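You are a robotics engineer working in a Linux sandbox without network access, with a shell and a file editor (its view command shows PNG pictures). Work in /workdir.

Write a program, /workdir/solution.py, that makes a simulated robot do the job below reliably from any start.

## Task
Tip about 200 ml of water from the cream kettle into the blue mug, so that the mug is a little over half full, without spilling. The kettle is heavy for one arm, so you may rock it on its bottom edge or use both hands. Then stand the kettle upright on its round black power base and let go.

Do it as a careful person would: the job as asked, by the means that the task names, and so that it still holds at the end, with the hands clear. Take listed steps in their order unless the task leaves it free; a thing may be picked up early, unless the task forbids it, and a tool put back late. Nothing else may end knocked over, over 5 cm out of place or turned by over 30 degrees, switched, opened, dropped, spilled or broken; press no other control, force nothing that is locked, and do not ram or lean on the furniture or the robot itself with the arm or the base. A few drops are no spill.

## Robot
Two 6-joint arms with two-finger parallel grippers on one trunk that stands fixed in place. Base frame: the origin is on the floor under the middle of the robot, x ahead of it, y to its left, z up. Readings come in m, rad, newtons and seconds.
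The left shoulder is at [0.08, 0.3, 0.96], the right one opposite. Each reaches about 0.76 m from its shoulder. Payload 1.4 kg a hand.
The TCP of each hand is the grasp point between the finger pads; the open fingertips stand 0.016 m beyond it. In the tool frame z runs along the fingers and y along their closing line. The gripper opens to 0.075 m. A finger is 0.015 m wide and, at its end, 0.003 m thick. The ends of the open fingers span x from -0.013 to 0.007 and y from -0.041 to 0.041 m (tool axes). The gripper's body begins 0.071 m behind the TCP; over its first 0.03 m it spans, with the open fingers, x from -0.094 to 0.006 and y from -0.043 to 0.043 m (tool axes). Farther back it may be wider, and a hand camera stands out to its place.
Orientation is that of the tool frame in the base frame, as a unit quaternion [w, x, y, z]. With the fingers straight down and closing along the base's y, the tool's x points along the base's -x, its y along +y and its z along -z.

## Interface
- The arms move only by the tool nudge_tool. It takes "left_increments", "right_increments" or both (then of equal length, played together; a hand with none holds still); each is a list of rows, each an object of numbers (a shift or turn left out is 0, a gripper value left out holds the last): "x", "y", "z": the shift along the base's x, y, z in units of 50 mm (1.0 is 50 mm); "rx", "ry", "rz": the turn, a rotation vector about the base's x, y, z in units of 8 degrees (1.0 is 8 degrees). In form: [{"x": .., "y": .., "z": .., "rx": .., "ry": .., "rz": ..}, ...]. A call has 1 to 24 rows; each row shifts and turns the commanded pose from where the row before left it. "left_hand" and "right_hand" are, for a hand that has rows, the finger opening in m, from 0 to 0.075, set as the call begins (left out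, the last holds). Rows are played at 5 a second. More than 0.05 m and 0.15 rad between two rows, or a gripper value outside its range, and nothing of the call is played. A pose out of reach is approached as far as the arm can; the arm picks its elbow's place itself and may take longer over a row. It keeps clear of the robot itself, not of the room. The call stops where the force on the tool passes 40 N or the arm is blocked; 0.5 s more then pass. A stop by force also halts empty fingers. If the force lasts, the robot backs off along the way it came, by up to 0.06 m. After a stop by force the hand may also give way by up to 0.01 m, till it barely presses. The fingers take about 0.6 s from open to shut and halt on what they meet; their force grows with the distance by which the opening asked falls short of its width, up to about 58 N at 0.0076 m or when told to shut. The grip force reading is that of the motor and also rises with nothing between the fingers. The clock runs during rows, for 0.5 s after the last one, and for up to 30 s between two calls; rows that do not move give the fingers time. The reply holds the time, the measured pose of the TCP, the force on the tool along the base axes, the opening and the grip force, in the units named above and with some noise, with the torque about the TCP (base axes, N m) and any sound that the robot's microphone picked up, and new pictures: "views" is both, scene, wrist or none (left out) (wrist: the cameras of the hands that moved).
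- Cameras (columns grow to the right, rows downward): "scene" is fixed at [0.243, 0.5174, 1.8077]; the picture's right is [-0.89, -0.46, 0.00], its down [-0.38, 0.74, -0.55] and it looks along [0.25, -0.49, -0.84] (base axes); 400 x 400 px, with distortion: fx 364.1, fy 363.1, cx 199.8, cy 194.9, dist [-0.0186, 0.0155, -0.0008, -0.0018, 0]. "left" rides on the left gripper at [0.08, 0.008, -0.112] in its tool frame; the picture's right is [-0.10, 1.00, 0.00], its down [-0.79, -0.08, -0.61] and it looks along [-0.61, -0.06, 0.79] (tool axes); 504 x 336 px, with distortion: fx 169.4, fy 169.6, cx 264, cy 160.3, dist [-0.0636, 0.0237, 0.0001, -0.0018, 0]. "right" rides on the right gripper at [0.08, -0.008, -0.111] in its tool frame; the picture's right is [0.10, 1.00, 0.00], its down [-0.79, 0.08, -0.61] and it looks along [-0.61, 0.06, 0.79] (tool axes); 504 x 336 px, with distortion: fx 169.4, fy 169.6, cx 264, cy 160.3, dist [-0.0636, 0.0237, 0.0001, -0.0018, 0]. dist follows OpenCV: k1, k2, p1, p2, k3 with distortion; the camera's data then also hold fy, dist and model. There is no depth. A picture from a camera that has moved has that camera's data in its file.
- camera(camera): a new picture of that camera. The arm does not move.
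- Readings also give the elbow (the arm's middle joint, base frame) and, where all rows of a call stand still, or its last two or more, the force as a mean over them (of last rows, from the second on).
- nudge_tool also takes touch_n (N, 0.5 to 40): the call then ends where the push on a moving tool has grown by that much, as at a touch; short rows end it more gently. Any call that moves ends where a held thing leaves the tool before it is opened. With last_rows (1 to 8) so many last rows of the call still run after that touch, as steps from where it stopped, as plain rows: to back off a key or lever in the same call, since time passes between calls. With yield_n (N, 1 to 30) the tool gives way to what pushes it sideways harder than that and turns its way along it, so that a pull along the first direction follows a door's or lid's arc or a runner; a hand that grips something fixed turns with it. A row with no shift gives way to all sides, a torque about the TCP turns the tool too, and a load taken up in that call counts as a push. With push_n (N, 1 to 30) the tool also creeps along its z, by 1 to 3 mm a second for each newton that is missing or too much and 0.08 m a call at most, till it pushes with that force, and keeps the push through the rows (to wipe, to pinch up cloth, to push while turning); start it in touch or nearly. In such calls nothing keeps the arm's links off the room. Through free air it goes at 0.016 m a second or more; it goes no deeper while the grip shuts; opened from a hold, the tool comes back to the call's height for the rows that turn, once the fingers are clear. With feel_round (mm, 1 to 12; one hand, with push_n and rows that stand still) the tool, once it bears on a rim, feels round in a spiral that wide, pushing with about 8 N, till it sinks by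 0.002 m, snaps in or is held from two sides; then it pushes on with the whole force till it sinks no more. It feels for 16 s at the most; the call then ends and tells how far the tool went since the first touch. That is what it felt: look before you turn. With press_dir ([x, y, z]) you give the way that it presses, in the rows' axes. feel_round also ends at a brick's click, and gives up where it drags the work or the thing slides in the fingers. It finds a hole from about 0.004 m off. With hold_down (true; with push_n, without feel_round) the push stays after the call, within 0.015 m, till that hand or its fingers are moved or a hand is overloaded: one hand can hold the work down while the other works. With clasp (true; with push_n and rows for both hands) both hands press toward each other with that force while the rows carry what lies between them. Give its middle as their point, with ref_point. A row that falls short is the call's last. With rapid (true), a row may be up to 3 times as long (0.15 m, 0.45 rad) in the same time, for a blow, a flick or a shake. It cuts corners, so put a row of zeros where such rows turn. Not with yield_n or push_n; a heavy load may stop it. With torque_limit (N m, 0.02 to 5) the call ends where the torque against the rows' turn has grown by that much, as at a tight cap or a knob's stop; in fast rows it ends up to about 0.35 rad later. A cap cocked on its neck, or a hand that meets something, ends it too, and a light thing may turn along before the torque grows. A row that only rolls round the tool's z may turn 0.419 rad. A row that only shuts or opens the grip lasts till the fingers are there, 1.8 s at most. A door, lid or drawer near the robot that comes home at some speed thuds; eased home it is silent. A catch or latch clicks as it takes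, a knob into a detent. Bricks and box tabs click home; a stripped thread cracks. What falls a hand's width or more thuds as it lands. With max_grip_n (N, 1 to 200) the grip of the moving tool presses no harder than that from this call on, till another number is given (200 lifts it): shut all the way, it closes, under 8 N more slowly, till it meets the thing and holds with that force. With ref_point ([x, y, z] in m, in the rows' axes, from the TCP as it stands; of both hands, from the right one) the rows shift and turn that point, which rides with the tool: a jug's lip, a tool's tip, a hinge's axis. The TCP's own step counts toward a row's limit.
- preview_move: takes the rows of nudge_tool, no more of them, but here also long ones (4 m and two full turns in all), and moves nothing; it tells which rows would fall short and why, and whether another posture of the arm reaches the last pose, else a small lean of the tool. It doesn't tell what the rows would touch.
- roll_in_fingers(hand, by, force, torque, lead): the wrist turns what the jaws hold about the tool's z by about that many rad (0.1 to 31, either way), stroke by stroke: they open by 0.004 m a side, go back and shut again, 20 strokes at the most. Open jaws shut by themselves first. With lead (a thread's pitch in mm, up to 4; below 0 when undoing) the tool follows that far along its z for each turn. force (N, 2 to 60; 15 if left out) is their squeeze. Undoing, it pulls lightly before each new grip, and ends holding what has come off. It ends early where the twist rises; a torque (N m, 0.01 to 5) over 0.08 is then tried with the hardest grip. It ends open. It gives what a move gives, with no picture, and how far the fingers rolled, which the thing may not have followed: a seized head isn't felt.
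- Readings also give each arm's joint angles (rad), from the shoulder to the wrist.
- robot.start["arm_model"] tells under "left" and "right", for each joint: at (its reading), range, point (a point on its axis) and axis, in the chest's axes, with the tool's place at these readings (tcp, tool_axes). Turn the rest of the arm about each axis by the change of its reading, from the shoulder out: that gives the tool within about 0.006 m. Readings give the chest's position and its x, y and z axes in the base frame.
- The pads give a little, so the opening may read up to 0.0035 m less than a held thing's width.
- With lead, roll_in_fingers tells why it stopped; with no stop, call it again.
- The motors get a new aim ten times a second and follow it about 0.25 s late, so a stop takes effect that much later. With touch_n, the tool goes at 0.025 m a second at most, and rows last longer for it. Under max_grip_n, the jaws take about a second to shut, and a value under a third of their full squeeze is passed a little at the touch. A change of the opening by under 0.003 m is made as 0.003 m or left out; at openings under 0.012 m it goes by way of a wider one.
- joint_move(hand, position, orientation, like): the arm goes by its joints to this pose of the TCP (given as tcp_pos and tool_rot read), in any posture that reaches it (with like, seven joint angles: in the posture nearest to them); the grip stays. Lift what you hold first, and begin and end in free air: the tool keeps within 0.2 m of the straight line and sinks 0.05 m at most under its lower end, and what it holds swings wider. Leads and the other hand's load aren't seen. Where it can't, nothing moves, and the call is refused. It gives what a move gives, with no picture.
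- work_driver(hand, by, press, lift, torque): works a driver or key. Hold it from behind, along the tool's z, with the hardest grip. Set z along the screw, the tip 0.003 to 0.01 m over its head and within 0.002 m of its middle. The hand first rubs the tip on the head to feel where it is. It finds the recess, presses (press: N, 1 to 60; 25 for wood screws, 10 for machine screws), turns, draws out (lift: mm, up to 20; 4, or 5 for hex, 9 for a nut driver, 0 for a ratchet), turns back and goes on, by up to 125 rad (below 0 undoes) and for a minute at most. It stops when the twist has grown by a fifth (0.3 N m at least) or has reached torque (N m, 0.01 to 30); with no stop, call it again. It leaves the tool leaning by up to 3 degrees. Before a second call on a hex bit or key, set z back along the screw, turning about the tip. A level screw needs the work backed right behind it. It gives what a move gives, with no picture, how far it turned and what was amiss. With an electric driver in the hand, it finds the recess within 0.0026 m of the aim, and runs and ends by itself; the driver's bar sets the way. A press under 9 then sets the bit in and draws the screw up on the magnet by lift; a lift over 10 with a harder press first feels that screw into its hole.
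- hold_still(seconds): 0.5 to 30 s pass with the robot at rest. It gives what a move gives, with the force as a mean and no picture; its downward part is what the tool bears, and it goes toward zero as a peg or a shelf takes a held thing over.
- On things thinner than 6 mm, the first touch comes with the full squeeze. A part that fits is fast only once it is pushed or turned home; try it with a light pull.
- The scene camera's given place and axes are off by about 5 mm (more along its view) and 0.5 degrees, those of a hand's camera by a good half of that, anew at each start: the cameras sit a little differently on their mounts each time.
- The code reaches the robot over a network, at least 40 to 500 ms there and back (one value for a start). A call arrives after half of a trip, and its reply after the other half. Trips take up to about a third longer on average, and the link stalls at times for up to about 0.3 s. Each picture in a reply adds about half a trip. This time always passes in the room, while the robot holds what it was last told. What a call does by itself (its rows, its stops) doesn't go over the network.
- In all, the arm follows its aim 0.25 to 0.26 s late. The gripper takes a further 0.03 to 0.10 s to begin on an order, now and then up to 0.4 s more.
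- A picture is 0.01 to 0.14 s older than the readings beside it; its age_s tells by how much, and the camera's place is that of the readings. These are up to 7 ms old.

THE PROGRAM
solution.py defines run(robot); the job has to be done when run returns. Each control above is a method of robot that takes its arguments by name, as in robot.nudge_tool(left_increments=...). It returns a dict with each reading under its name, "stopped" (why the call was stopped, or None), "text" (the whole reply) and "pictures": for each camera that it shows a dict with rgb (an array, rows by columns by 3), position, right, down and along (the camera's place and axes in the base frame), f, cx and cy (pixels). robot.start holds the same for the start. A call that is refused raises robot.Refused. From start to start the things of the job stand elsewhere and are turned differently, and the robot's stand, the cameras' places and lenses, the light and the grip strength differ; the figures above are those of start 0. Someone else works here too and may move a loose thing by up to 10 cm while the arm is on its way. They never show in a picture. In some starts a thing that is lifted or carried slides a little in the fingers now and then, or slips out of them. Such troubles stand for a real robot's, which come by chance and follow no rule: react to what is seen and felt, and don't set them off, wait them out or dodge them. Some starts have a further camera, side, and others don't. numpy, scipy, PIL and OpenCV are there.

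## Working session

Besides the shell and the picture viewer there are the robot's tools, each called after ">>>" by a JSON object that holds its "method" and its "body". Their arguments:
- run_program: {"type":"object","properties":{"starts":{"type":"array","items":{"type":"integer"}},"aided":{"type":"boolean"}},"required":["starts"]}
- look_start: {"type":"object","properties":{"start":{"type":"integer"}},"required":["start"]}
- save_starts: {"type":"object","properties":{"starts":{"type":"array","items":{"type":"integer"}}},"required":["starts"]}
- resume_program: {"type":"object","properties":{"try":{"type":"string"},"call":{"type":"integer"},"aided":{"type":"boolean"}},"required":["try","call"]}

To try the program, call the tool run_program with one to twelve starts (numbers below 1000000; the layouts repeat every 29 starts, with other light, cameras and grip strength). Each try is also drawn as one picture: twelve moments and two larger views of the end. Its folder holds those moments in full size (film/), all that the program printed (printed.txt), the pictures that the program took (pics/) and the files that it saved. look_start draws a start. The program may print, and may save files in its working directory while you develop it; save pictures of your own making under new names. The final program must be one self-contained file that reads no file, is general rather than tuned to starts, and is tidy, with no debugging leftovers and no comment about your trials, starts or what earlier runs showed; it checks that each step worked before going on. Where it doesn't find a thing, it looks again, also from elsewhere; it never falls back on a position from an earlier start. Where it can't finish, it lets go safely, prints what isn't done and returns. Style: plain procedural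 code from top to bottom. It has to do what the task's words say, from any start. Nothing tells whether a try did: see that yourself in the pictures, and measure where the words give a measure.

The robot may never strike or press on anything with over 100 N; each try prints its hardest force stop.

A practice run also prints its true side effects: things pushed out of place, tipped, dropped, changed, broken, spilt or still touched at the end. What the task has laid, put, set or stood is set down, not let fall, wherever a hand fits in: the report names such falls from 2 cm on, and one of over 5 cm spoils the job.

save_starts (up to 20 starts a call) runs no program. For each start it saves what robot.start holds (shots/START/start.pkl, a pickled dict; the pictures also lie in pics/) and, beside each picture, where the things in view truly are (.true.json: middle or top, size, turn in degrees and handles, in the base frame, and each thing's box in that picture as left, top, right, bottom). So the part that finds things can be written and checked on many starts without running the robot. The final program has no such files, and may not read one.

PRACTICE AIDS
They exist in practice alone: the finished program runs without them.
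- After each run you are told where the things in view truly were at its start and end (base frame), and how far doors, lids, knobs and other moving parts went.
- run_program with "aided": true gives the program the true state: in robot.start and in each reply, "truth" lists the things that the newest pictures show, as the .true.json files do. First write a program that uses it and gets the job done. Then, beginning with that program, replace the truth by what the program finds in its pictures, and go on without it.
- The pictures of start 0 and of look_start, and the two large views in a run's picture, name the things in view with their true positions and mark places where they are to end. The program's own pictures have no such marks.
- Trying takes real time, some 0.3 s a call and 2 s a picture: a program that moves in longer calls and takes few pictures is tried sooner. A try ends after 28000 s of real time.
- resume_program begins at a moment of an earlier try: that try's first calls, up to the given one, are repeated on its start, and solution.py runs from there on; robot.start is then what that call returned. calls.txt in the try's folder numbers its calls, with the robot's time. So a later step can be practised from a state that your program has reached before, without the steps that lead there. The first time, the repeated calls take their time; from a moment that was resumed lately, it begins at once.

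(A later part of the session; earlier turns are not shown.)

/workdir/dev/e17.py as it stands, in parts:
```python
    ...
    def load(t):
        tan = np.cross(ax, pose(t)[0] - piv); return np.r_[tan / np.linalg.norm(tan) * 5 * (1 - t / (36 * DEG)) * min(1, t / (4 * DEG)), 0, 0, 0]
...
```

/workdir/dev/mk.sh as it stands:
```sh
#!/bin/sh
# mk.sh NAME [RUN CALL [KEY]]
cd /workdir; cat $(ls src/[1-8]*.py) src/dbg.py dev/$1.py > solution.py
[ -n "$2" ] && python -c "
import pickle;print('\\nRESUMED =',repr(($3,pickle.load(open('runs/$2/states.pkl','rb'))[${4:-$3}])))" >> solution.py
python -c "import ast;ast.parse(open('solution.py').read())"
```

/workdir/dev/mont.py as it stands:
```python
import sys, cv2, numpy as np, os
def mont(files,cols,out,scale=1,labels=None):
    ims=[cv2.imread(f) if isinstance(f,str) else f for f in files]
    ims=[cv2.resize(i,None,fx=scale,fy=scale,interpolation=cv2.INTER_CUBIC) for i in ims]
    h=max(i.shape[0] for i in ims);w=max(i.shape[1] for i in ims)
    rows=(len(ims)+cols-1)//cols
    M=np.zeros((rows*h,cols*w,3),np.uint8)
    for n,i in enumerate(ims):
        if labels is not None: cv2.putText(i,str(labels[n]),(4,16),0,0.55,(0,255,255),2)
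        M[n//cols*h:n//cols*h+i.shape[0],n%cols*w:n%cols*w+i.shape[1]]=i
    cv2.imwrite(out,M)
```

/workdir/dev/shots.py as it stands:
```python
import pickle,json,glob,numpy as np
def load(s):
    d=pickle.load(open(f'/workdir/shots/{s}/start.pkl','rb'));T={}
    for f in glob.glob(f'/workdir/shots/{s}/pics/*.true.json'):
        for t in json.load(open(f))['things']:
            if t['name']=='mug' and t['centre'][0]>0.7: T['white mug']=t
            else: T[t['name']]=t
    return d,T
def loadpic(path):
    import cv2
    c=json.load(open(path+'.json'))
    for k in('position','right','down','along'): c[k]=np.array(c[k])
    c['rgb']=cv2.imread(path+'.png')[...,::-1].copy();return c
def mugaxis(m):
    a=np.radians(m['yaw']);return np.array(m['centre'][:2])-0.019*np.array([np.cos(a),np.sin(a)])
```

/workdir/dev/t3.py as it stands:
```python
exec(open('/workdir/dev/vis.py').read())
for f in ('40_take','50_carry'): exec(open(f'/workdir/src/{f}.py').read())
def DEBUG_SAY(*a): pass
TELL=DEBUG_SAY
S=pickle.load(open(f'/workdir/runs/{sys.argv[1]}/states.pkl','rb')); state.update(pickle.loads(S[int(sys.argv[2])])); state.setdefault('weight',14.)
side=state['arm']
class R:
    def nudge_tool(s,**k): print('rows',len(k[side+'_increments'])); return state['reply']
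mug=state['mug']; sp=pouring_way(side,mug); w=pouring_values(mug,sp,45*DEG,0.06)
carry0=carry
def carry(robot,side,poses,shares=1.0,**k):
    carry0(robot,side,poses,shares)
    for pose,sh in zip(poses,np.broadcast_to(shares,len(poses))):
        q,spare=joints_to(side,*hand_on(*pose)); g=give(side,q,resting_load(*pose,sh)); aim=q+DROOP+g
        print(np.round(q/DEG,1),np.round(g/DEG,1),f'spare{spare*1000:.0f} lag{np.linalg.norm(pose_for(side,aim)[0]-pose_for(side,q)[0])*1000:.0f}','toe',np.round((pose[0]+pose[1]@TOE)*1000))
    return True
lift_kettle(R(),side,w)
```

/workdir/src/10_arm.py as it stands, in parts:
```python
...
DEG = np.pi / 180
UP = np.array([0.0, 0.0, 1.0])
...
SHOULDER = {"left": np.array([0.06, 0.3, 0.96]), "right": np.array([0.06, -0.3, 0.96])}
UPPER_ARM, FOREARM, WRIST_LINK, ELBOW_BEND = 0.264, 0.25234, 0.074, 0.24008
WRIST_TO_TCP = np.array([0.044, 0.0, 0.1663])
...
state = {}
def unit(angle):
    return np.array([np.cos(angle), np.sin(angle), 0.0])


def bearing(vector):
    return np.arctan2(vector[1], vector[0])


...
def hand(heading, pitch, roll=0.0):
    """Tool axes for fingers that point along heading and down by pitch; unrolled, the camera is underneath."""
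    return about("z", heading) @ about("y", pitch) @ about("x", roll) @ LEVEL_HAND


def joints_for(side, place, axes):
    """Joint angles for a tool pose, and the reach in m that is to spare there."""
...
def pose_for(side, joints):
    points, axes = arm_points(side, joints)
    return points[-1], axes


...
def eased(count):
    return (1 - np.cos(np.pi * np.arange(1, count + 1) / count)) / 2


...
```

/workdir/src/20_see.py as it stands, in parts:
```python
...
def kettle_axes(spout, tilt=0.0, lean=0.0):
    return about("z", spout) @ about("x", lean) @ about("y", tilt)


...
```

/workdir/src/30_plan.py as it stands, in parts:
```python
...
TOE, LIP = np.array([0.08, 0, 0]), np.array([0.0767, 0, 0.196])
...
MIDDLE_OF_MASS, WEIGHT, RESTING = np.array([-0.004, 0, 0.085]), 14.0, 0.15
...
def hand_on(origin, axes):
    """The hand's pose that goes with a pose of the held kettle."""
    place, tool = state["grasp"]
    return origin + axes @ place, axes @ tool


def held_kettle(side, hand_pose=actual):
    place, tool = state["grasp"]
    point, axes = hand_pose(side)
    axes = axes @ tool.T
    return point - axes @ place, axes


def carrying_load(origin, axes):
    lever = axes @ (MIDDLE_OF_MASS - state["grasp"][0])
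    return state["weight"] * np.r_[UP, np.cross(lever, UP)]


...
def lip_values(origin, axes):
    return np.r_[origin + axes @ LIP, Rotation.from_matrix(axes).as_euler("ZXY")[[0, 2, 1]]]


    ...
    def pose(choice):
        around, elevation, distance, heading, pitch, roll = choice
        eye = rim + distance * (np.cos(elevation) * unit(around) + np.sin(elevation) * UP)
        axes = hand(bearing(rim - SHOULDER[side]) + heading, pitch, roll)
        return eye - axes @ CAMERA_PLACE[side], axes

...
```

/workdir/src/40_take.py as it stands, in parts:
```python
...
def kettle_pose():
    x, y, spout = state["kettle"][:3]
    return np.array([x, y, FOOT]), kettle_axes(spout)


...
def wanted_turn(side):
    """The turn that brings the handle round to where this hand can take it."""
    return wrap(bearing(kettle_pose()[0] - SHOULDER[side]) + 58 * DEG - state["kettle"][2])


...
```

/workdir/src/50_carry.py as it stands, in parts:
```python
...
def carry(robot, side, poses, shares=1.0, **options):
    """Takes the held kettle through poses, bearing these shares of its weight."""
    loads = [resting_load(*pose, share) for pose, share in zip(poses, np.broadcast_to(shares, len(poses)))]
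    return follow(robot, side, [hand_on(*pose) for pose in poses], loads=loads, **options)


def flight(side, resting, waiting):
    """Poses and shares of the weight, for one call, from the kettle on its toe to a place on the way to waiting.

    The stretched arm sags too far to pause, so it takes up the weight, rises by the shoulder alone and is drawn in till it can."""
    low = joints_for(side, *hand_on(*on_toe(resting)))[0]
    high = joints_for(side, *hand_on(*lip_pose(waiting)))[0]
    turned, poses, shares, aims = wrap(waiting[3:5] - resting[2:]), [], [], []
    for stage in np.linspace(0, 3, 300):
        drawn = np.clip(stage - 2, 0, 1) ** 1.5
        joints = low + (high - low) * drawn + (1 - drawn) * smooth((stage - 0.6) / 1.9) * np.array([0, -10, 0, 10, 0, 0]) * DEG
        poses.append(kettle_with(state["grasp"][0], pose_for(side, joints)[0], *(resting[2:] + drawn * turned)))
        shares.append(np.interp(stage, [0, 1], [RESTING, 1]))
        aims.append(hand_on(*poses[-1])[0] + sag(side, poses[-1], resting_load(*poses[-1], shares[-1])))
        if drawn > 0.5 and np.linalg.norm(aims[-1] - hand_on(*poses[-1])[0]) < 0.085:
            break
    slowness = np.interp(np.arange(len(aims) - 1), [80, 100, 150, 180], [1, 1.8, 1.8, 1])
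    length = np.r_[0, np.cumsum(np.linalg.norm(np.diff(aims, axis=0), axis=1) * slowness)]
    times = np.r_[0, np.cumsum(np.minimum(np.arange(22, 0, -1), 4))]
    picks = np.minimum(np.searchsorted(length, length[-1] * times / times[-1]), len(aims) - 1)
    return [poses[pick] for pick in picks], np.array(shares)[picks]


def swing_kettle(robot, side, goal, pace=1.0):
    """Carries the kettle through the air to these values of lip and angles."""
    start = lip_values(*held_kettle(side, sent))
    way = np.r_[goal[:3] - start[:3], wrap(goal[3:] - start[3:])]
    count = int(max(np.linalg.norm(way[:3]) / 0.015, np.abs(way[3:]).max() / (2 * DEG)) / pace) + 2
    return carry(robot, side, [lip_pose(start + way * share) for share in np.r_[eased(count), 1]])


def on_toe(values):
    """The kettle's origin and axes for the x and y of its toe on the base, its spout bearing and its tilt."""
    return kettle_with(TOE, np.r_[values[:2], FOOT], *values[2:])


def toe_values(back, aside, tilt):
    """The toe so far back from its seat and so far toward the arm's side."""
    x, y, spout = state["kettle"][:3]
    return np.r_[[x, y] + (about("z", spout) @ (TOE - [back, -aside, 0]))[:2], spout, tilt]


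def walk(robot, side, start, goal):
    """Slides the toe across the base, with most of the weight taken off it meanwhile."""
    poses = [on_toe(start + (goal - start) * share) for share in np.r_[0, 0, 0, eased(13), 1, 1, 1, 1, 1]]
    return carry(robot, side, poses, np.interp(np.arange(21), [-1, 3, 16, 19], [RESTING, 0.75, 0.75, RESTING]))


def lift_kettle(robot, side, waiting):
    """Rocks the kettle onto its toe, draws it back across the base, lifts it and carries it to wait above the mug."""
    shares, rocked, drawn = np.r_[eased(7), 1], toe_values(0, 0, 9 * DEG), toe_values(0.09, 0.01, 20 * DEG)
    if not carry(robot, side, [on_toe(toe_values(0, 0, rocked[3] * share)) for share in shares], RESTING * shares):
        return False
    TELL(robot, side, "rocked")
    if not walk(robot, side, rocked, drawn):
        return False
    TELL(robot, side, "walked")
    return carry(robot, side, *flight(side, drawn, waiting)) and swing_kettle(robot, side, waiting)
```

```bash
cd /workdir; python - <<'E'
s=open('src/50_carry.py').read()
a=s.index('def flight(');b=s.index('def swing_kettle')
s=s[:a]+'''def aloft(side, swing, shoulder, elbow):
    """Joints for the kettle in the air with the wrist turned across, where the arm sags least."""
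    axes = hand_on(UP, kettle_axes(swing + 14 * DEG, 35 * DEG))[1]
    joints = joints_for(side, SHOULDER[side] + 0.4 * unit(swing) + axes @ WRIST_TO_TCP, axes)[0]
    joints[1:4] = shoulder, elbow, joints[1:4].sum() - shoulder - elbow
    return joints


def flight(side, resting):
    """Poses from the kettle on its toe into the air, in two stages.

    Stretched out, the arm sags too far to pause, and the friction of shoulder and elbow together reads as a blow.
    So the shoulder lifts in one go, and only then does the elbow bend."""
    low = joints_for(side, *hand_on(*on_toe(resting)))[0]
    high = aloft(side, low[0] + 16 * DEG, 10 * DEG, low[2] - 3 * DEG)
    bent = aloft(side, high[0], 12 * DEG, 92 * DEG)
    lift = [low + (high - low) * np.array([late, share, share**0.5, share, late, late]) for share in np.r_[0, 0, eased(20), 1]
            for late in [max(share - 0.1, 0) / 0.9]]
    bend = [high + (bent - high) * np.array([share, share**0.3, share, share, share, share]) for share in np.r_[0, eased(12), 1]]
    return [[kettle_in(*pose_for(side, joints)) for joints in stage] for stage in (lift, bend)]


'''+s[b:]
a=s.index('def walk(')
s=s[:a]+'''def walk(robot, side, start, goal):
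    """Slides the toe across the base, with most of the weight taken off it meanwhile."""
    poses = [on_toe(start + (goal - start) * share) for share in np.r_[0, 0, 0, eased(14), 1, 1, 1, 1]]
    return carry(robot, side, poses, np.interp(np.arange(21), [-1, 3, 17, 19], [RESTING, 0.7, 0.7, RESTING]))


def drawn_back(side, rocked):
    """Where the toe is drawn to, with the tilt at which the elbow need not bend for it."""
    def elbow(values):
        return joints_for(side, *hand_on(*on_toe(values)))[0][2]

    return min((toe_values(0.105, 0.005, tilt * DEG) for tilt in range(18, 32)), key=lambda values: abs(elbow(values) - elbow(rocked)))


def lift_kettle(robot, side, waiting):
    """Rocks the kettle onto its toe, draws it back across the base, lifts it and carries it to wait above the mug."""
    shares, rocked = np.r_[eased(7), 1], toe_values(0, 0, 8 * DEG)
    drawn = drawn_back(side, rocked)
    lift, bend = flight(side, drawn)
    if not carry(robot, side, [on_toe(toe_values(0, 0, rocked[3] * share)) for share in shares], RESTING * shares):
        return False
    TELL(robot, side, "rocked")
    if not walk(robot, side, rocked, drawn):
        return False
    TELL(robot, side, "walked")
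    if not carry(robot, side, lift, np.interp(np.arange(len(lift)), [-1, 3], [RESTING, 1])):
        return False
    TELL(robot, side, "lifted")
    if not carry(robot, side, bend):
        return False
    TELL(robot, side, "bent")
    return swing_kettle(robot, side, waiting)
'''
open('src/50_carry.py','w').write(s)
s=open('src/30_plan.py').read()
a=s.index('def held_kettle');b=s.index('def carrying_load')
s=s[:a]+'''def kettle_in(point, axes):
    """The pose of the held kettle that goes with a pose of the hand."""
    place, tool = state["grasp"]
    return point - axes @ tool.T @ place, axes @ tool.T


def held_kettle(side, hand_pose=actual):
    return kettle_in(*hand_pose(side))


'''+s[b:]
open('src/30_plan.py','w').write(s)
s=open('dev/t3.py').read()
s=s.replace("'toe',np.round((pose[0]+pose[1]@TOE)*1000))","'toe',np.round((pose[0]+pose[1]@TOE)*1000),np.round(lip_values(*pose)[3:]/DEG))")
open('dev/t3.py','w').write(s)
E
python dev/t3.py 043_start10 74 | awk 'NR%2==1 || /rows/'
```

```text
rows 8
[-26.4  54.6  64.9 -34.3 -17.   -5.2] [ 0.5 -0.7 -0.5 -2.   1.   0.3] spare49 lag24 toe [821.  64. 876.] [42.  2.  0.]
[-25.4  54.8  61.6 -30.8 -17.8  -8.6] [ 1.3 -2.1 -1.6 -5.9  2.4  1.3] spare43 lag68 toe [821.  64. 876.] [42.  5.  0.]
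[-24.5  55.2  58.6 -27.9 -18.4 -11.3] [ 1.2 -2.3 -1.7 -6.4  2.2  1.5] spare38 lag72 toe [821.  64. 876.] [42.  8.  0.]
[-24.4  55.3  58.1 -27.4 -18.5 -11.6] [ 1.2 -2.3 -1.7 -6.5  2.2  1.6] spare37 lag73 toe [821.  64. 876.] [42.  8.  0.]
rows 23
[-24.4  55.3  58.1 -27.4 -18.5 -11.6] [ 1.  -3.1 -2.3 -8.8  1.8  2.5] spare37 lag95 toe [821.  64. 876.] [42.  8.  0.]
[-24.4  55.3  58.1 -27.4 -18.5 -11.6] [  0.6  -4.8  -3.4 -13.4   1.    4.5] spare37 lag142 toe [821.  64. 876.] [42.  8.  0.]
[-24.5  54.8  58.3 -27.  -18.3 -12.5] [  0.4  -5.6  -4.  -15.7   0.6   5.3] spare37 lag165 toe [817.  61. 876.] [42.  9.  0.]
[-25.   53.6  58.5 -25.6 -17.6 -15. ] [  0.4  -5.5  -3.9 -15.4   0.6   5. ] spare38 lag163 toe [806.  51. 876.] [42. 12.  0.]
[-25.6  52.1  58.6 -23.7 -16.8 -18.6] [  0.4  -5.4  -3.9 -15.1   0.6   4.6] spare38 lag159 toe [790.  38. 876.] [42. 15.  0.]
[-26.2  50.6  58.4 -21.5 -15.9 -22.6] [  0.3  -5.3  -3.8 -14.7   0.6   4.1] spare37 lag155 toe [772.  23. 876.] [42. 20.  0.]
[-26.7  49.5  58.2 -19.6 -15.2 -26.3] [  0.3  -5.2  -3.7 -14.4   0.6   3.6] spare37 lag152 toe [756.  10. 876.] [42. 23.  0.]
[-27.   48.8  58.  -18.3 -14.8 -28.8] [  0.3  -5.1  -3.7 -14.2   0.5   3.2] spare37 lag149 toe [744.   0. 876.] [42. 26.  0.]
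[-27.1  48.6  57.9 -17.9 -14.7 -29.7] [  0.3  -5.1  -3.7 -14.1   0.5   3.1] spare37 lag149 toe [740.  -3. 876.] [42. 27.  0.]
[-27.1  48.6  57.9 -17.9 -14.7 -29.7] [ 0.5 -3.2 -2.4 -9.1  1.   2. ] spare37 lag96 toe [740.  -3. 876.] [42. 27.  0.]
[-27.1  48.6  57.9 -17.9 -14.7 -29.7] [ 0.8 -1.4 -1.1 -4.1  1.4  0.9] spare37 lag44 toe [740.  -3. 876.] [42. 27.  0.]
rows 24
[-27.1  48.6  57.9 -17.9 -14.7 -29.7] [ 0.6 -2.8 -2.1 -8.   1.1  1.7] spare37 lag84 toe [740.  -3. 876.] [42. 27.  0.]
[-27.1  48.4  57.6 -17.6 -14.7 -29.7] [  0.2  -5.7  -4.1 -15.8   0.3   3.4] spare36 lag166 toe [741.  -3. 880.] [42. 27. -0.]
[-27.1  46.5  57.2 -15.6 -14.7 -29.7] [  0.   -7.   -5.1 -19.7  -0.    4.3] spare35 lag206 toe [737.  -1. 898.] [42. 27. -1.]
[-26.3  42.9  56.7 -11.8 -17.6 -30.2] [  0.   -6.9  -5.1 -19.8   0.    4.2] spare35 lag202 toe [727.   2. 928.] [40. 27. -1.]
[-24.   37.9  56.3  -6.5 -25.5 -31.6] [ -0.   -6.7  -5.1 -19.5   0.1   4.1] spare34 lag191 toe [708.   7. 965.] [35. 28. -1.]
[-21.4  32.1  55.9  -0.3 -34.9 -33.2] [  0.   -6.3  -4.9 -18.8   0.2   3.8] spare33 lag171 toe [ 677.   15. 1005.] [28. 29. -1.]
[-18.6  26.   55.6   6.2 -44.7 -35. ] [ -0.   -5.8  -4.7 -17.7   0.3   3.6] spare33 lag146 toe [ 633.   26. 1042.] [21. 31. -1.]
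[-16.   20.2  55.3  12.4 -54.  -36.6] [ -0.   -5.3  -4.3 -16.1   0.3   3.3] spare32 lag120 toe [ 583.   38. 1074.] [14. 32. -0.]
[-13.7  15.3  55.1  17.7 -61.9 -38. ] [ -0.   -4.7  -4.  -14.6   0.4   3. ] spare32 lag97 toe [ 535.   50. 1098.] [ 8. 33. -0.]
[-12.1  11.7  55.   21.5 -67.7 -39. ] [  0.   -4.3  -3.8 -13.3   0.4   2.8] spare32 lag81 toe [ 496.   59. 1113.] [ 4. 34. -0.]
[-11.2   9.8  54.9  23.5 -70.7 -39.5] [ -0.   -4.1  -3.6 -12.6   0.4   2.7] spare32 lag73 toe [ 475.   63. 1121.] [ 2. 35. -0.]
[-11.1   9.5  54.9  23.8 -71.1 -39.6] [ -0.   -4.   -3.6 -12.5   0.4   2.7] spare32 lag72 toe [ 472.   64. 1122.] [ 2. 35.  0.]
rows 14
[-11.1   9.5  54.9  23.8 -71.1 -39.6] [ -0.   -4.   -3.6 -12.5   0.4   2.7] spare32 lag72 toe [ 472.   64. 1122.] [ 2. 35.  0.]
[-11.1  10.4  57.4  21.1 -71.1 -39.6] [ -0.   -4.1  -3.7 -12.3   0.2   2.6] spare36 lag74 toe [ 482.   62. 1106.] [ 2. 36.  0.]
[-11.1  10.9  64.3  13.8 -71.1 -39.6] [ -0.   -4.3  -3.8 -12.3   0.2   2.6] spare48 lag77 toe [ 501.   58. 1079.] [ 2. 36.  0.]
[-11.1  11.2  73.8   3.8 -71.1 -39.6] [ -0.   -4.5  -4.  -12.4   0.2   2.6] spare68 lag81 toe [ 520.   54. 1040.] [ 2. 36.  0.]
[-11.1  11.4  83.3  -6.2 -71.1 -39.6] [  0.   -4.7  -4.1 -12.4   0.3   2.7] spare90 lag83 toe [532.  51. 999.] [ 2. 35.  0.]
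[-11.1  11.5  90.2 -13.5 -71.1 -39.6] [ -0.   -4.7  -4.2 -12.5   0.4   2.7] spare109 lag83 toe [537.  50. 969.] [ 2. 35.  0.]
[-11.1  11.5  92.8 -16.1 -71.1 -39.6] [ -0.   -4.7  -4.2 -12.5   0.4   2.7] spare116 lag83 toe [538.  50. 958.] [ 2. 35.  0.]
rows 17
[-11.2   9.8  94.3 -15.8 -71.  -39.8] [ -0.   -4.6  -4.2 -12.4   0.3   2.6] spare120 lag82 toe [529.  51. 960.] [ 2. 35.  0.]
[-11.4   5.   98.2 -14.4 -70.5 -40.5] [  0.   -4.4  -4.1 -12.3   0.2   2.4] spare132 lag79 toe [503.  55. 964.] [ 2. 36.  0.]
[-11.7  -2.1 103.2 -11.7 -69.9 -41.5] [ -0.   -4.   -4.1 -12.1   0.1   2.1] spare147 lag74 toe [464.  60. 972.] [ 2. 38.  0.]
[-12.2 -10.2 107.7  -7.4 -69.  -42.7] [ -0.   -3.6  -4.1 -12.   -0.    1.7] spare162 lag69 toe [418.  66. 981.] [ 3. 40.  0.]
[-12.7 -18.  110.9  -2.1 -68.  -44. ] [ -0.   -3.2  -4.  -11.8  -0.2   1.4] spare172 lag65 toe [372.  72. 990.] [ 3. 42.  0.]
[-13.4 -24.4 112.6   3.1 -67.1 -45.2] [  0.   -2.9  -4.  -11.7  -0.3   1. ] spare178 lag61 toe [334.  77. 998.] [ 4. 44.  0.]
[-13.9 -28.4 113.1   6.9 -66.4 -45.9] [ -0.   -2.7  -3.9 -11.6  -0.3   0.8] spare180 lag59 toe [ 308.   81. 1003.] [ 4. 45.  0.]
[-14.1 -29.8 113.2   8.3 -66.1 -46.2] [  0.   -2.6  -3.9 -11.6  -0.4   0.7] spare180 lag59 toe [ 299.   82. 1005.] [ 4. 45.  0.]
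```

```bash
cd /workdir; sed -i 's/bent = aloft(side, high\[0\], 12 \* DEG, 92 \* DEG)/bent = aloft(side, high[0], 11.5 * DEG, 80 * DEG)/' src/50_carry.py; sh dev/mk.sh e27 043_start10 74
```

```text
(no output)
```

>>> {"method": "resume_program", "body": {"try": "043_start10", "call": 74, "aided": true}}

```text
start 10: the program ran to its end; ended at 181 s after 7 calls; force stops 0; side effects: kettle is still touched; picture: runs/054_start10/film.png
truly, at the start (base frame, m): kettle middle [0.76, -0.013, 0.974], turned -90.0 degrees; mug middle [0.448, 0.079, 0.907], turned -61.0 degrees; kettle base middle [0.76, 0.018, 0.871], turned -90.0 degrees; bench tuner power key middle [0.564, -0.296, 0.882], slid to -0.0 (shut 0.0, open 0.002); bench tuner middle [0.56, -0.25, 0.87], turned -90.0 degrees; ukulele g string middle [0.428, -0.328, 0.929], slid to -0.0 (shut 0.0, open 0.003); ukulele c string middle [0.417, -0.328, 0.929], slid to -0.0 (shut 0.0, open 0.003); ukulele e string middle [0.405, -0.327, 0.929], slid to -0.0 (shut 0.0, open 0.003); ukulele a string middle [0.394, -0.327, 0.929], slid to -0.0 (shut 0.0, open 0.003); ukulele middle [0.41, -0.341, 0.894], turned 178.0 degrees; metronome tempo knob middle [0.622, -0.26, 0.896], turned to 135.0 degrees (shut 0.0, open 270.0); metronome run knob middle [0.622, -0.2, 0.896], turned to 0.0 degrees (shut 0.0, open 90.0); metronome rod middle [0.641, -0.23, 0.99], turned to -0.0 degrees (shut -30.0, open 30.0); metronome middle [0.678, -0.23, 0.965], turned -90.0 degrees; parts scale tare key middle [0.64, -0.455, 0.884], slid to -0.0 (shut 0.0, open 0.002); foam windscreen middle [0.54, -0.53, 0.889]
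truly, at the end (base frame, m): kettle middle [0.688, -0.032, 1.01], turned -138.0 degrees; mug middle [0.448, 0.079, 0.907], turned -61.0 degrees; kettle base middle [0.76, 0.018, 0.871], turned -90.0 degrees; kettle lid middle [0.747, 0.005, 1.088], turned to -0.0 degrees (shut 0.0, open 82.0); kettle switch middle [0.581, 0.012, 0.962], turned to -0.0 degrees (shut 0.0, open 14.0); metronome rod middle [0.641, -0.231, 0.99], turned to 0.5 degrees (shut -30.0, open 30.0); metronome middle [0.678, -0.23, 0.965], turned -90.0 degrees; metronome run knob middle [0.622, -0.2, 0.896], turned to 0.0 degrees (shut 0.0, open 90.0); ukulele a peg middle [0.362, -0.527, 0.898], turned to 0.0 degrees (shut -180.0, open 180.0); ukulele a string middle [0.394, -0.327, 0.929], slid to -0.0 (shut 0.0, open 0.003); ukulele e string middle [0.405, -0.327, 0.929], slid to -0.0 (shut 0.0, open 0.003); ukulele e peg middle [0.36, -0.563, 0.898], turned to 0.0 degrees (shut -180.0, open 180.0); ukulele c string middle [0.417, -0.328, 0.929], slid to -0.0 (shut 0.0, open 0.003); metronome tempo knob middle [0.622, -0.26, 0.896], turned to 135.0 degrees (shut 0.0, open 270.0); ukulele g string middle [0.428, -0.328, 0.929], slid to -0.0 (shut 0.0, open 0.003); cleaning sponge middle [0.56, 0.08, 0.875]
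truly, parts that move: bench tuner power key slides from 0 (shut) to 2 (open) mm: -0 at the start, -0 to -0 on the way, -0 at the end; ukulele g string slides from 0 (shut) to 3 (open) mm: -0 at the start, -0 to -0 on the way, -0 at the end; ukulele c string slides from 0 (shut) to 3 (open) mm: -0 at the start, -0 to -0 on the way, -0 at the end; ukulele e string slides from 0 (shut) to 3 (open) mm: -0 at the start, -0 to -0 on the way, -0 at the end; ukulele a string slides from 0 (shut) to 3 (open) mm: -0 at the start, -0 to -0 on the way, -0 at the end; metronome tempo knob turns from 0 (shut) to 270 (open) degrees: 135 at the start, 135 to 135 on the way, 135 at the end; metronome run knob turns from 0 (shut) to 90 (open) degrees: 0 at the start, 0 to 0 on the way, 0 at the end; metronome rod turns from -30 (shut) to 30 (open) degrees: -0 at the start, -0 to 0.5 on the way, 0.5 at the end
start #76 t170 e[2 1 1] r[-2 1 1] w25.1 lag7 F[-4 3 1] K[0.758 0.012] y-137 t0 B[0.760 0.017] y-90
    true [42.6 -0.2 0.0] true-held [-4 3 -1][0.5 0.4 -0.4] toe [-4 1 -1] toe on base [76 -2 1]
rocked #78 t173 e[4 4 -9] r[1 1 1] w24.2 lag71 F[-10 2 -5] K[0.772 0.024] y-137 t5 B[0.760 0.018] y-90
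    true [43.0 5.0 1.2] true-held [-6 -5 8][-0.3 -2.7 0.0] toe [1 2 7] toe on base [84 -1 -1]
walked #80 t178 e[9 8 -7] r[2 -0 2] w23.2 lag62 F[10 -5 -3] K[0.729 -0.001] y-135 t24 B[0.760 0.018] y-90
    true [44.2 23.5 2.8] true-held [0 1 4][-0.6 -2.0 1.7] toe [0 10 1] toe on base [-4 14 -2]
The left arm was stopped: stopped in row 9 (left hand): the arm was blocked; the commanded pose is now the measured
```

```bash
cd /workdir; ls runs/054_start10/film runs/053_start10/film; cat runs/054_start10/calls.txt | tail -8; cat dev/m.py; cat runs/033_start6/printed.txt | cut -c1-250
```

```text
runs/053_start10/film:
00_170s.png
01_170s.png
02_170s.png
03_170s.png
04_170s.png
05_173s.png
06_173s.png
07_178s.png
08_178s.png
09_178s.png
10_181s.png
11_181s.png

runs/054_start10/film:
00_170s.png
01_170s.png
02_170s.png
03_170s.png
04_170s.png
05_173s.png
06_173s.png
07_178s.png
08_178s.png
09_178s.png
10_181s.png
11_181s.png
74 169.7 s camera
75 169.9 s camera
76 170.2 s camera
77 172.6 s nudge_tool
78 172.7 s camera
79 178.1 s nudge_tool
80 178.2 s camera
81 180.6 s nudge_tool
import sys,glob,os,cv2
sys.path.insert(0,'/workdir/dev')
from mont import mont
# usage: m.py out cols scale files...
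out,cols,scale=sys.argv[1],int(sys.argv[2]),float(sys.argv[3]);fs=sys.argv[4:]
mont(fs,cols,f'/workdir/view/{out}.png',scale,[os.path.basename(f)[:-4] for f in fs])
rocked lag=32 e=[2 1 -3] r=[-0 -4 0] tilt=23.8 mid=[0.761 0.115 1.011] true=[0.757, 0.116, 1.005] t23 low=0.872 w=22.0 F=[7 -6 -3]
hop lag=81 e=[19 -1 -6] r=[-4 5 3] tilt=30.7 mid=[0.430 0.100 1.132] true=[0.445, 0.095, 1.133] t29 low=0.992 w=22.0 F=[6 -3 -12]
   got [-0.2 7.7 4.6 1.5 -3.4 -9.5] model [-0.0 -4.0 -4.2 -4.6 8.7 3.2] call 28
zero lag=81 e=[19 -1 -6] r=[-4 6 3] tilt=30.8 mid=[0.430 0.100 1.132] true=[0.445, 0.095, 1.133] t29 low=0.992 w=22.0 F=[6 -2 -12]
   got [-0.2 7.7 4.7 1.5 -3.3 -9.5] model [-0.0 -4.0 -4.2 -4.6 8.6 3.2] call 30
t35 lag=79 e=[14 -2 -7] r=[-3 5 3] tilt=40.3 mid=[0.410 0.098 1.124] true=[0.426, 0.094, 1.123] t38 low=0.977 w=22.0 F=[8 0 -14]
   got [-0.4 6.6 6.7 -0.7 -3.1 -7.8] model [-0.0 -3.7 -3.9 -4.0 7.9 1.2] call 32
t45 lag=74 e=[12 -1 -9] r=[-3 5 3] tilt=49.8 mid=[0.393 0.099 1.117] true=[0.41, 0.093, 1.114] t47 low=0.966 w=22.0 F=[0 0 -18]
   got [-0.3 5.6 7.6 -2.2 -2.1 -5.7] model [-0.0 -3.5 -3.7 -3.3 7.0 -0.8] call 34
t55 lag=69 e=[8 -1 -10] r=[-3 4 3] tilt=59.5 mid=[0.373 0.098 1.114] true=[0.391, 0.093, 1.108] t57 low=0.959 w=22.0 F=[-6 -1 -18]
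   got [-0.4 4.1 8.4 -2.4 -1.0 -3.1] model [-0.0 -3.2 -3.5 -2.7 5.8 -2.9] call 36
```

View /workdir/runs/054_start10/film.png

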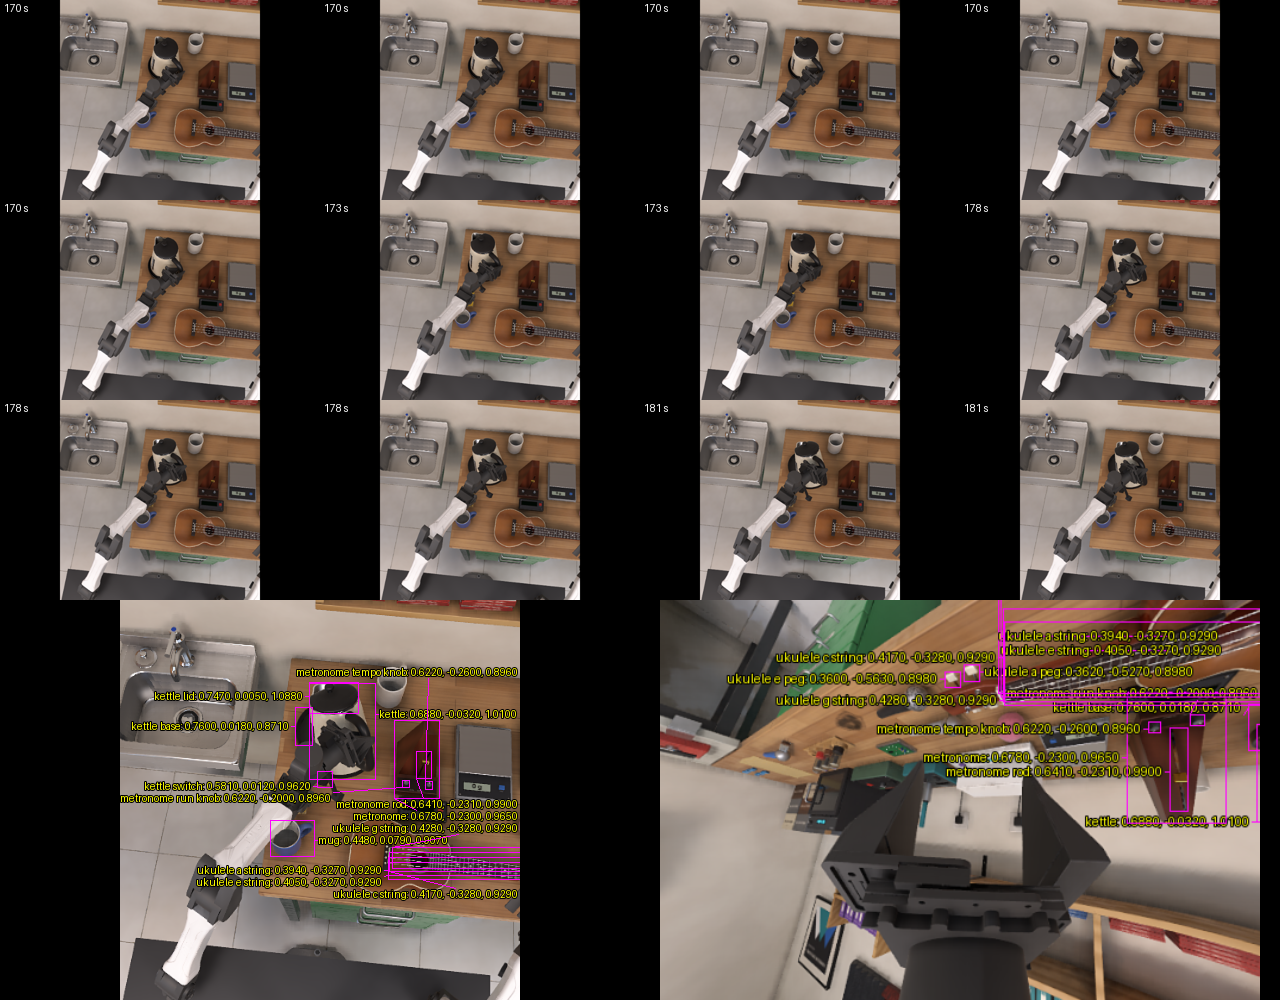

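```bash
cd /workdir; cat > dev/t4.py <<'E'
exec(open('/workdir/dev/vis.py').read())
for run in sys.argv[1:]:
    S=pickle.load(open(f'/workdir/runs/{run}/states.pkl','rb')); print(run)
    last=None
    for k in sorted(S)[-7:]:
        r=pickle.loads(S[k])['reply']
        if r['clock']==last: continue
        last=r['clock']; print(k,r['clock'],np.round(np.array(r['left_joint angles'])/DEG,1),r['left_force'],r['left_moment'],r['stopped'])
    print(r['text'][:700] if run==sys.argv[-1] else '')
E
python dev/t4.py 044_start10 045_start10 046_start10 047_start10 048_start10 053_start10 054_start10
```

```text
044_start10
75 169.6 [ 26.8  54.7   0.   66.1 -35.7  73.1   3.7] [-3.7, 2.6, 0.8] [-0.54, 0.17, 0.09] None
77 173.0 [ 22.7  57.7   0.   51.3 -21.8  71.5  16.5] [-11.2, 2.5, -6.0] [-0.24, -0.05, 0.02] None
78 175.8 [ 22.6  56.2   0.   46.9 -10.3  68.9  16.7] [-14.3, 4.7, -4.6] [0.12, -0.05, 0.17] stopped in row 11 (left hand): the force on the tool passed its limit at 40 N (the readings are from after the stop); the commanded pose is now the measured one

045_start10
75 169.6 [ 26.8  54.7   0.   66.1 -35.7  73.1   3.7] [-3.7, 2.6, 0.8] [-0.54, 0.17, 0.09] None
77 173.1 [ 22.6  57.6   0.   51.4 -21.8  71.1  16.5] [-10.5, 2.6, -5.6] [-0.22, -0.1, -0.04] None
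78 182.6 [22.7 57.   0.  44.7 -8.3 69.8 16.4] [-12.7, 4.1, -3.7] [0.26, -0.05, 0.26] stopped in row 10 (left hand): the force on the tool passed its limit at 40 N (the readings are from after the stop); the commanded pose is now the measured one

046_start10
75 169.6 [ 26.8  54.7   0.   66.1 -35.7  73.1   3.7] [-3.7, 2.6, 0.8] [-0.54, 0.17, 0.09] None
77 172.9 [ 24.5  56.1   0.   58.7 -28.1  72.4  10.7] [-5.5, 0.6, -4.9] [-0.13, 0.05, -0.03] None
78 181.7 [ 24.7  55.1   0.   57.9 -23.4  71.9   9.1] [-11.3, 3.9, -2.2] [0.23, -0.37, 0.13] stopped in row 6 (left hand): the arm was blocked; the commanded pose is now the measured one

047_start10
75 169.6 [ 26.8  54.7   0.   66.1 -35.7  73.1   3.7] [-3.7, 2.6, 0.8] [-0.54, 0.17, 0.09] None
77 172.6 [ 24.4  55.9   0.   59.3 -28.7  72.7  10.7] [-10.0, 2.8, -5.3] [-0.16, 0.0, 0.05] None
78 174.8 [ 24.5  54.3   0.   60.  -24.9  71.8   8.8] [-10.8, 4.7, -2.6] [0.26, -0.35, 0.01] stopped in row 8 (left hand): the force on the tool passed its limit at 40 N (the readings are from after the stop); the commanded pose is now the measured one

048_start10
75 169.6 [ 26.8  54.7   0.   66.1 -35.7  73.1   3.7] [-3.7, 2.6, 0.8] [-0.54, 0.17, 0.09] None
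77 172.7 [ 24.2  56.3   0.   57.7 -27.4  72.4  11.5] [-8.9, 2.2, -5.7] [-0.22, -0.11, -0.05] None
78 175.6 [ 24.4  54.8   0.   57.7 -22.9  71.4   9.9] [-10.9, 3.6, -2.0] [0.25, -0.38, 0.12] stopped in row 10 (left hand): the arm was blocked; the commanded pose is now the measured one

053_start10
75 169.6 [ 26.8  54.7   0.   66.1 -35.7  73.1   3.7] [-3.7, 2.6, 0.8] [-0.54, 0.17, 0.09] None
77 172.7 [ 23.9  56.5   0.   56.3 -25.8  72.3  12.6] [-10.3, 2.5, -4.9] [-0.12, -0.03, 0.07] None
79 177.8 [ 27.9  47.2   0.   65.5 -24.5  78.2  21.8] [8.2, -4.7, -3.2] [0.1, -0.14, -0.14] None
81 181.3 [ 28.3  39.7   0.   68.8 -12.7  75.6  23.7] [-13.1, 6.6, -3.1] [0.19, -0.09, 0.14] stopped in row 12 (left hand): the force on the tool passed its limit at 40 N (the readings are from after the stop); the commanded pose is now the measured one

054_start10
75 169.6 [ 26.8  54.7   0.   66.1 -35.7  73.1   3.7] [-3.7, 2.6, 0.8] [-0.54, 0.17, 0.09] None
77 172.6 [ 24.2  56.3   0.   57.5 -27.   72.4  11.7] [-9.7, 2.1, -4.8] [-0.1, 0.01, 0.16] None
79 178.1 [ 26.7  49.7   0.   56.7 -17.1  77.6  28.6] [9.9, -5.0, -2.8] [0.12, -0.14, -0.08] None
81 180.6 [ 27.   47.1   0.   57.5 -11.4  74.6  28.5] [-14.6, 6.5, -3.0] [0.28, -0.03, 0.28] stopped in row 9 (left hand): the arm was blocked; the commanded pose is now the measured one
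clock: 180.6
left_tcp_pos: [0.6474, -0.0711, 1.0845]
left_tool_rot: [0.558, 0.082, 0.721, -0.403]
left_force: [-14.6, 6.5, -3.0]
left_moment: [0.28, -0.03, 0.28]
left_grip_width: 0.023
left_gripper_force: 53.3
left_joint angles: [0.471, 0.822, 0.0, 1.004, -0.199, 1.302, 0.497]
left_elbow: [0.2499, 0.2029, 1.14]
right_tcp_pos: [0.2819, -0.4558, 1.1206]
right_tool_rot: [0.33, 0.285, 0.894, -0.104]
right_force: [-0.1, 1.0, 0.4]
right_moment: [0.0, -0.04, 0.01]
right_grip_width: 0.075
right_gripper_force: 0.1
right_joint angles: [-0.613, -0.353, 0.0, 1.649, 1.138, 1.573, 0.003]
right_elbow: [0.0018, -0.2591, 1.2081]
left joints allow a turn about the tool's z of: [2.443, -1.396]
chest position: 
```

```bash
cd /workdir; cat > dev/t5.py <<'E'
exec(open('/workdir/dev/vis.py').read())
rows=[]
for run in sorted(glob.glob('/workdir/runs/0[34]*/states.pkl')):
    if int(run.split('/')[-2][:3])<38 or int(run.split('/')[-2][:3])>43: continue
    S=pickle.load(open(run,'rb')); last=None; prev={}
    for k in sorted(S):
        r=pickle.loads(S[k])['reply']
        if r['clock']==last: continue
        last=r['clock']
        for side in ('left','right'):
            q=np.array(r[side+'_joint angles'])[[0,1,3,4]]; sw=q[0]*(-1 if side=='left' else 1)
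            if side in prev and np.abs(q-prev[side]).max()>0.02 and r[side+'_grip_width']>0.04:
                F=np.array(r[side+'_force']); bend=q[2]-ELBOW_BEND; a=q[1]+bend/2
                p=np.array(r[side+'_tcp_pos'])-SHOULDER[side]; h=unit(bearing(p)); rad=h*np.sin(a)+UP*np.cos(a); tan=-h*np.cos(a)+UP*np.sin(a)
                rows.append((bend/DEG,F@rad,F@tan,*((q-prev[side])[1:]/DEG)))
            prev[side]=q
rows=np.array(sorted(rows))
for r in rows[rows[:,0]<48][::2]: print(np.round(r,1))
E
python dev/t5.py | head -70
```

```text
[ 0.3 -0.8  3.2  2.3 -1.   0.7]
[ 1.4  2.1 -2.8  4.2 -1.4 -1.2]
[ 1.4  2.9 -2.6  1.9 -1.  -0.2]
[  2.3  -3.    2.   29.5 -38.2  -8.1]
[  2.5   1.   -0.5  26.9 -45.7  18. ]
[ 2.9  4.6 -2.9  2.1 -0.1 -0.2]
[  3.   -3.5   1.9  29.6 -38.3  -9. ]
[ 3.3 -2.6  1.8  2.6 -5.1  2.4]
[  3.8   3.   -0.5  29.  -38.5  -8.5]
[ 4.2  5.2 -1.9  3.4  2.8 -1.5]
[ 4.6  2.7  0.3  0.   1.  -2.3]
[ 5.2 -6.5  2.2  2.1 -3.7  1.2]
[  5.6  -3.3   2.   24.6 -42.   16.5]
[ 5.8 -3.5  1.1  4.1 -8.3  4.1]
[ 7.   3.8  0.4 -0.7  2.6 -3.4]
[ 7.3  3.6 -0.5  0.7 -1.8  1.5]
[ 7.7  3.5  0.3  2.5 -0.3 -3.2]
[  8.    2.3   0.1  25.2 -40.9  15.8]
[ 8.4 -5.3  1.6  2.  -4.1  2.1]
[ 8.8 -1.7  1.3  3.6 -4.4  1. ]
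[  9.6  -4.5   4.1  18.2 -32.9   8.1]
[12.  -8.4  8.4 -0.9 -1.8 -4.2]
[12.5 -7.1  0.7  2.  -3.9  2. ]
[ 13.2  -4.3   0.8  22.8 -37.1  14.2]
[14.1 -9.2  1.3  1.5 -2.7  1.3]
[15.2  5.6  1.   1.3 -1.5 -1.1]
[ 15.9   1.3   0.6  25.  -29.4 -12.8]
[16.3 -7.1  2.5  1.3 -1.7  1.6]
[16.4 -8.8  0.8  1.3 -2.4  1. ]
[16.4 11.1 -2.4  1.2  0.2  0.4]
[16.8 -8.1  1.6  1.7 -3.5  1.7]
[17.1 -9.8  2.1  0.6  0.8  3.2]
[ 17.6 -35.6   2.7   0.2   1.9   0.2]
[17.8 -5.2 -0.5  1.4 -0.1  3.2]
[17.8  9.1 -0.7 -0.3 -0.8 -1.5]
[ 17.9  -9.2   1.7  18.6 -32.1  12.9]
[18.2  4.7 -3.6 -0.8  1.7 -0.7]
[18.7 14.4 -1.2 -0.1  1.6 -2.9]
[18.8 -0.3 -1.   0.1  0.4 -1.2]
[19.1  9.  -0.1 -0.7  2.5 -2.9]
[ 20.5  -9.3   0.9   6.9 -10.2   3.1]
[ 21.1 -12.6   1.3  28.1 -34.8 -12.3]
[21.8  9.3 -2.  -7.7 18.4 -8.3]
[ 21.8  -8.8  -0.7  29.7 -33.4 -10.2]
[ 21.9 -12.5   1.2  30.1 -34.3  -9.7]
[ 22.1   1.1  -1.3  30.6 -33.9  -9.5]
[ 22.2  -8.8  -0.3  30.4 -34.1  -9.2]
[22.6 -9.8  0.9  1.5 -3.1  1.6]
[23.5 -8.9  2.   6.5 -9.6  3.2]
[ 23.7   0.   -0.   24.4 -25.  -16.3]
[ 25.   -9.    1.5  27.5 -30.4 -11.9]
[ 25.3   9.   -0.9  30.1 -32.7 -11.7]
[ 26.9 -11.1   2.2  17.8 -29.3  10.8]
[ 28.4   9.7  -1.4 -14.7  26.9 -10.1]
[ 28.6   8.8  -2.2 -16.5  28.  -11.4]
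[28.9 -8.8  1.1  5.  -6.6  1.7]
[ 29.2  -6.9   1.6  19.1 -18.7 -17.2]
[29.4  9.8 -2.3 -4.1  7.7 -3.8]
[ 29.8 -11.    1.2   5.4  -7.3   1.8]
[ 30.4   8.3  -1.2 -15.3  27.   -9.8]
[30.5 -8.9  1.2  4.4 -7.5  3.5]
[ 31.2  10.2  -1.2 -14.   23.   -8. ]
[ 31.2  -9.9   0.1  27.2 -26.  -15.2]
[ 31.6 -10.3   0.5   5.3  -7.    1.6]
[ 32.8  16.1  -3.  -12.6  15.1  -3.7]
[ 33.2  -8.9   1.4  16.3 -26.2   9.2]
[ 34.1  10.6  -1.1 -11.6  16.4  -4.1]
[ 34.3  15.2  -3.4 -12.4  16.4  -4.9]
[ 34.7   9.3  -2.  -11.4  19.4  -7.5]
[ 35.5  -9.    1.1  23.5 -18.3 -18.6]
```

```bash
cd /workdir; python - <<'E'
s=open('src/50_carry.py').read()
a=s.index('def aloft(');b=s.index('def swing_kettle')
s=s[:a]+'''def flight(side, resting):
    """Poses from the kettle on its toe into the air. Stretched out, the arm sags too far to pause, so it goes in one call:
    the shoulder draws it up, and the wrist turns across."""
    low = joints_for(side, *hand_on(*on_toe(resting)))[0]
    swing, shoulder, elbow = low[0] + 8 * DEG, 5 * DEG, low[2]
    axes = hand_on(UP, kettle_axes(swing + 14 * DEG, 35 * DEG))[1]
    high = joints_for(side, SHOULDER[side] + 0.4 * unit(swing) + axes @ WRIST_TO_TCP, axes)[0]
    high[1:4] = shoulder, elbow, high[1:4].sum() - shoulder - elbow
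    return [kettle_in(*pose_for(side, low + (high - low) * share ** np.array([2, 1, 1, 1, 2, 2]))) for share in np.r_[0, 0, eased(19), 1]]


'''+s[b:]
a=s.index('def toe_values(')
s=s[:a]+'''def toe_values(ahead, spout, tilt):
    """The toe so far ahead of the base's middle."""
    x, y, _, base_x, base_y = state["kettle"]
    return np.r_[[x + base_x, y + base_y] + ahead * unit(spout)[:2], spout, tilt]


def walk(robot, side, start, goal):
    """Slides the toe across the base, with much of the weight taken off it meanwhile."""
    poses = [on_toe(start + (goal - start) * share) for share in np.r_[0, 0, eased(16), 1, 1, 1, 1]]
    return carry(robot, side, poses, np.interp(np.arange(22), [-1, 2, 18, 20], [RESTING, 0.55, 0.55, RESTING]))


def lift_kettle(robot, side, waiting):
    """Rocks the kettle onto its toe, draws it back across the base, lifts it and carries it to wait above the mug."""
    origin, axes = kettle_pose()
    shares, rocked = np.r_[eased(7), 1], np.r_[(origin + axes @ TOE)[:2], state["kettle"][2], 9 * DEG]
    drawn = toe_values(-0.042, rocked[2] + wanted_turn(side) - 23 * DEG, 22 * DEG)
    lift = flight(side, drawn)
    if not carry(robot, side, [on_toe(rocked * [1, 1, 1, share]) for share in shares], RESTING * shares):
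        return False
    TELL(robot, side, "rocked")
    if not walk(robot, side, rocked, drawn):
        return False
    TELL(robot, side, "walked")
    if not carry(robot, side, lift, np.interp(np.arange(len(lift)), [-1, 3], [RESTING, 1])):
        return False
    TELL(robot, side, "lifted")
    return swing_kettle(robot, side, waiting)
'''
open('src/50_carry.py','w').write(s)
E
python dev/t3.py 043_start10 74 | awk 'NR%3==1 || /rows/';  sh dev/mk.sh e27 043_start10 74
```

```text
rows 8
[-25.8  54.7  63.1 -32.3 -17.5  -7.2] [ 1.1 -1.8 -1.3 -4.9  2.2  0.9] spare46 lag57 toe [821.  64. 876.] [42.  3. -0.]
[-24.2  55.4  57.5 -26.8 -18.7 -12.2] [ 1.2 -2.2 -1.6 -6.3  2.2  1.5] spare36 lag70 toe [821.  64. 876.] [42.  9.  0.]
rows 22
[-24.   55.2  57.4 -26.5 -19.1 -12.8] [  0.6  -4.7  -3.3 -13.1   1.1   4.3] spare36 lag139 toe [820.  63. 876.] [42.  9.  0.]
[-23.   51.1  63.7 -28.5 -24.  -14.9] [  0.6  -4.5  -3.3 -13.    1.1   4.1] spare47 lag133 toe [807.  55. 876.] [38. 11.  0.]
[-21.2  45.7  71.  -30.4 -33.2 -18.8] [  0.5  -4.3  -3.2 -12.5   1.2   3.8] spare61 lag120 toe [782.  39. 876.] [30. 14.  0.]
[-19.1  42.4  74.3 -30.3 -43.7 -23.2] [  0.4  -4.   -3.1 -11.7   1.2   3.4] spare69 lag105 toe [753.  22. 876.] [22. 18.  0.]
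[-17.7  41.5  74.1 -29.3 -51.7 -26.5] [  0.3  -3.9  -2.9 -10.8   1.2   3.1] spare68 lag93 toe [731.   8. 876.] [15. 21.  0.]
[-17.3  41.5  73.5 -28.7 -54.6 -27.8] [  0.3  -3.8  -2.9 -10.4   1.2   3. ] spare67 lag88 toe [723.   3. 876.] [13. 22.  0.]
[-17.3  41.5  73.5 -28.7 -54.6 -27.8] [ 0.6 -1.3 -1.2 -3.9  1.9  1.1] spare67 lag35 toe [723.   3. 876.] [13. 22.  0.]
rows 22
[-17.3  41.5  73.5 -28.7 -54.6 -27.8] [ 0.4 -2.6 -2.1 -7.4  1.5  2.1] spare67 lag63 toe [723.   3. 876.] [13. 22.  0.]
[-17.3  40.5  73.5 -27.7 -54.6 -27.8] [  0.   -6.5  -4.8 -17.6   0.5   5.2] spare67 lag149 toe [720.   4. 883.] [13. 22.  0.]
[-17.1  35.6  73.5 -22.5 -55.  -28.1] [ -0.   -6.4  -4.8 -17.5   0.5   5.1] spare67 lag145 toe [704.   9. 917.] [12. 23.  0.]
[-16.1  27.6  73.5 -14.1 -56.9 -29.5] [  0.   -6.   -4.7 -16.9   0.4   4.8] spare67 lag134 toe [667.  22. 967.] [11. 24.  0.]
[-14.2  18.5  73.5  -4.5 -61.  -32.4] [  0.   -5.4  -4.5 -15.7   0.4   4.2] spare67 lag115 toe [ 611.   41. 1016.] [ 9. 27.  0.]
[-11.7  10.5  73.5   3.8 -66.2 -36.1] [  0.   -4.7  -4.2 -14.1   0.4   3.4] spare67 lag93 toe [ 547.   60. 1052.] [ 6. 31.  0.]
[ -9.7   5.5  73.5   9.1 -70.2 -39. ] [  0.   -4.2  -4.  -12.8   0.4   2.9] spare67 lag78 toe [ 499.   73. 1071.] [ 4. 34.  0.]
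[ -9.3   4.5  73.5  10.1 -71.1 -39.6] [ -0.   -4.1  -3.9 -12.5   0.4   2.7] spare67 lag75 toe [ 489.   75. 1074.] [ 4. 35.  0.]
rows 15
[ -9.4   2.6  76.2   9.5 -70.9 -39.9] [  0.   -4.   -3.9 -12.4   0.3   2.6] spare73 lag74 toe [ 480.   76. 1071.] [ 4. 35.  0.]
[-10.2  -5.9  87.6   7.6 -70.1 -41.4] [  0.   -3.7  -3.9 -12.2   0.1   2.2] spare101 lag69 toe [ 435.   77. 1054.] [ 4. 38.  0.]
[-11.6 -17.  100.7   6.8 -68.6 -43.5] [  0.   -3.2  -3.9 -11.8  -0.1   1.5] spare139 lag63 toe [ 372.   79. 1031.] [ 4. 41.  0.]
[-13.3 -26.2 110.    7.7 -66.9 -45.4] [  0.   -2.7  -3.9 -11.6  -0.3   1. ] spare169 lag60 toe [ 319.   81. 1012.] [ 4. 44.  0.]
[-14.1 -29.8 113.2   8.3 -66.1 -46.2] [ -0.   -2.6  -3.9 -11.6  -0.4   0.7] spare180 lag59 toe [ 299.   82. 1005.] [ 4. 45.  0.]
```

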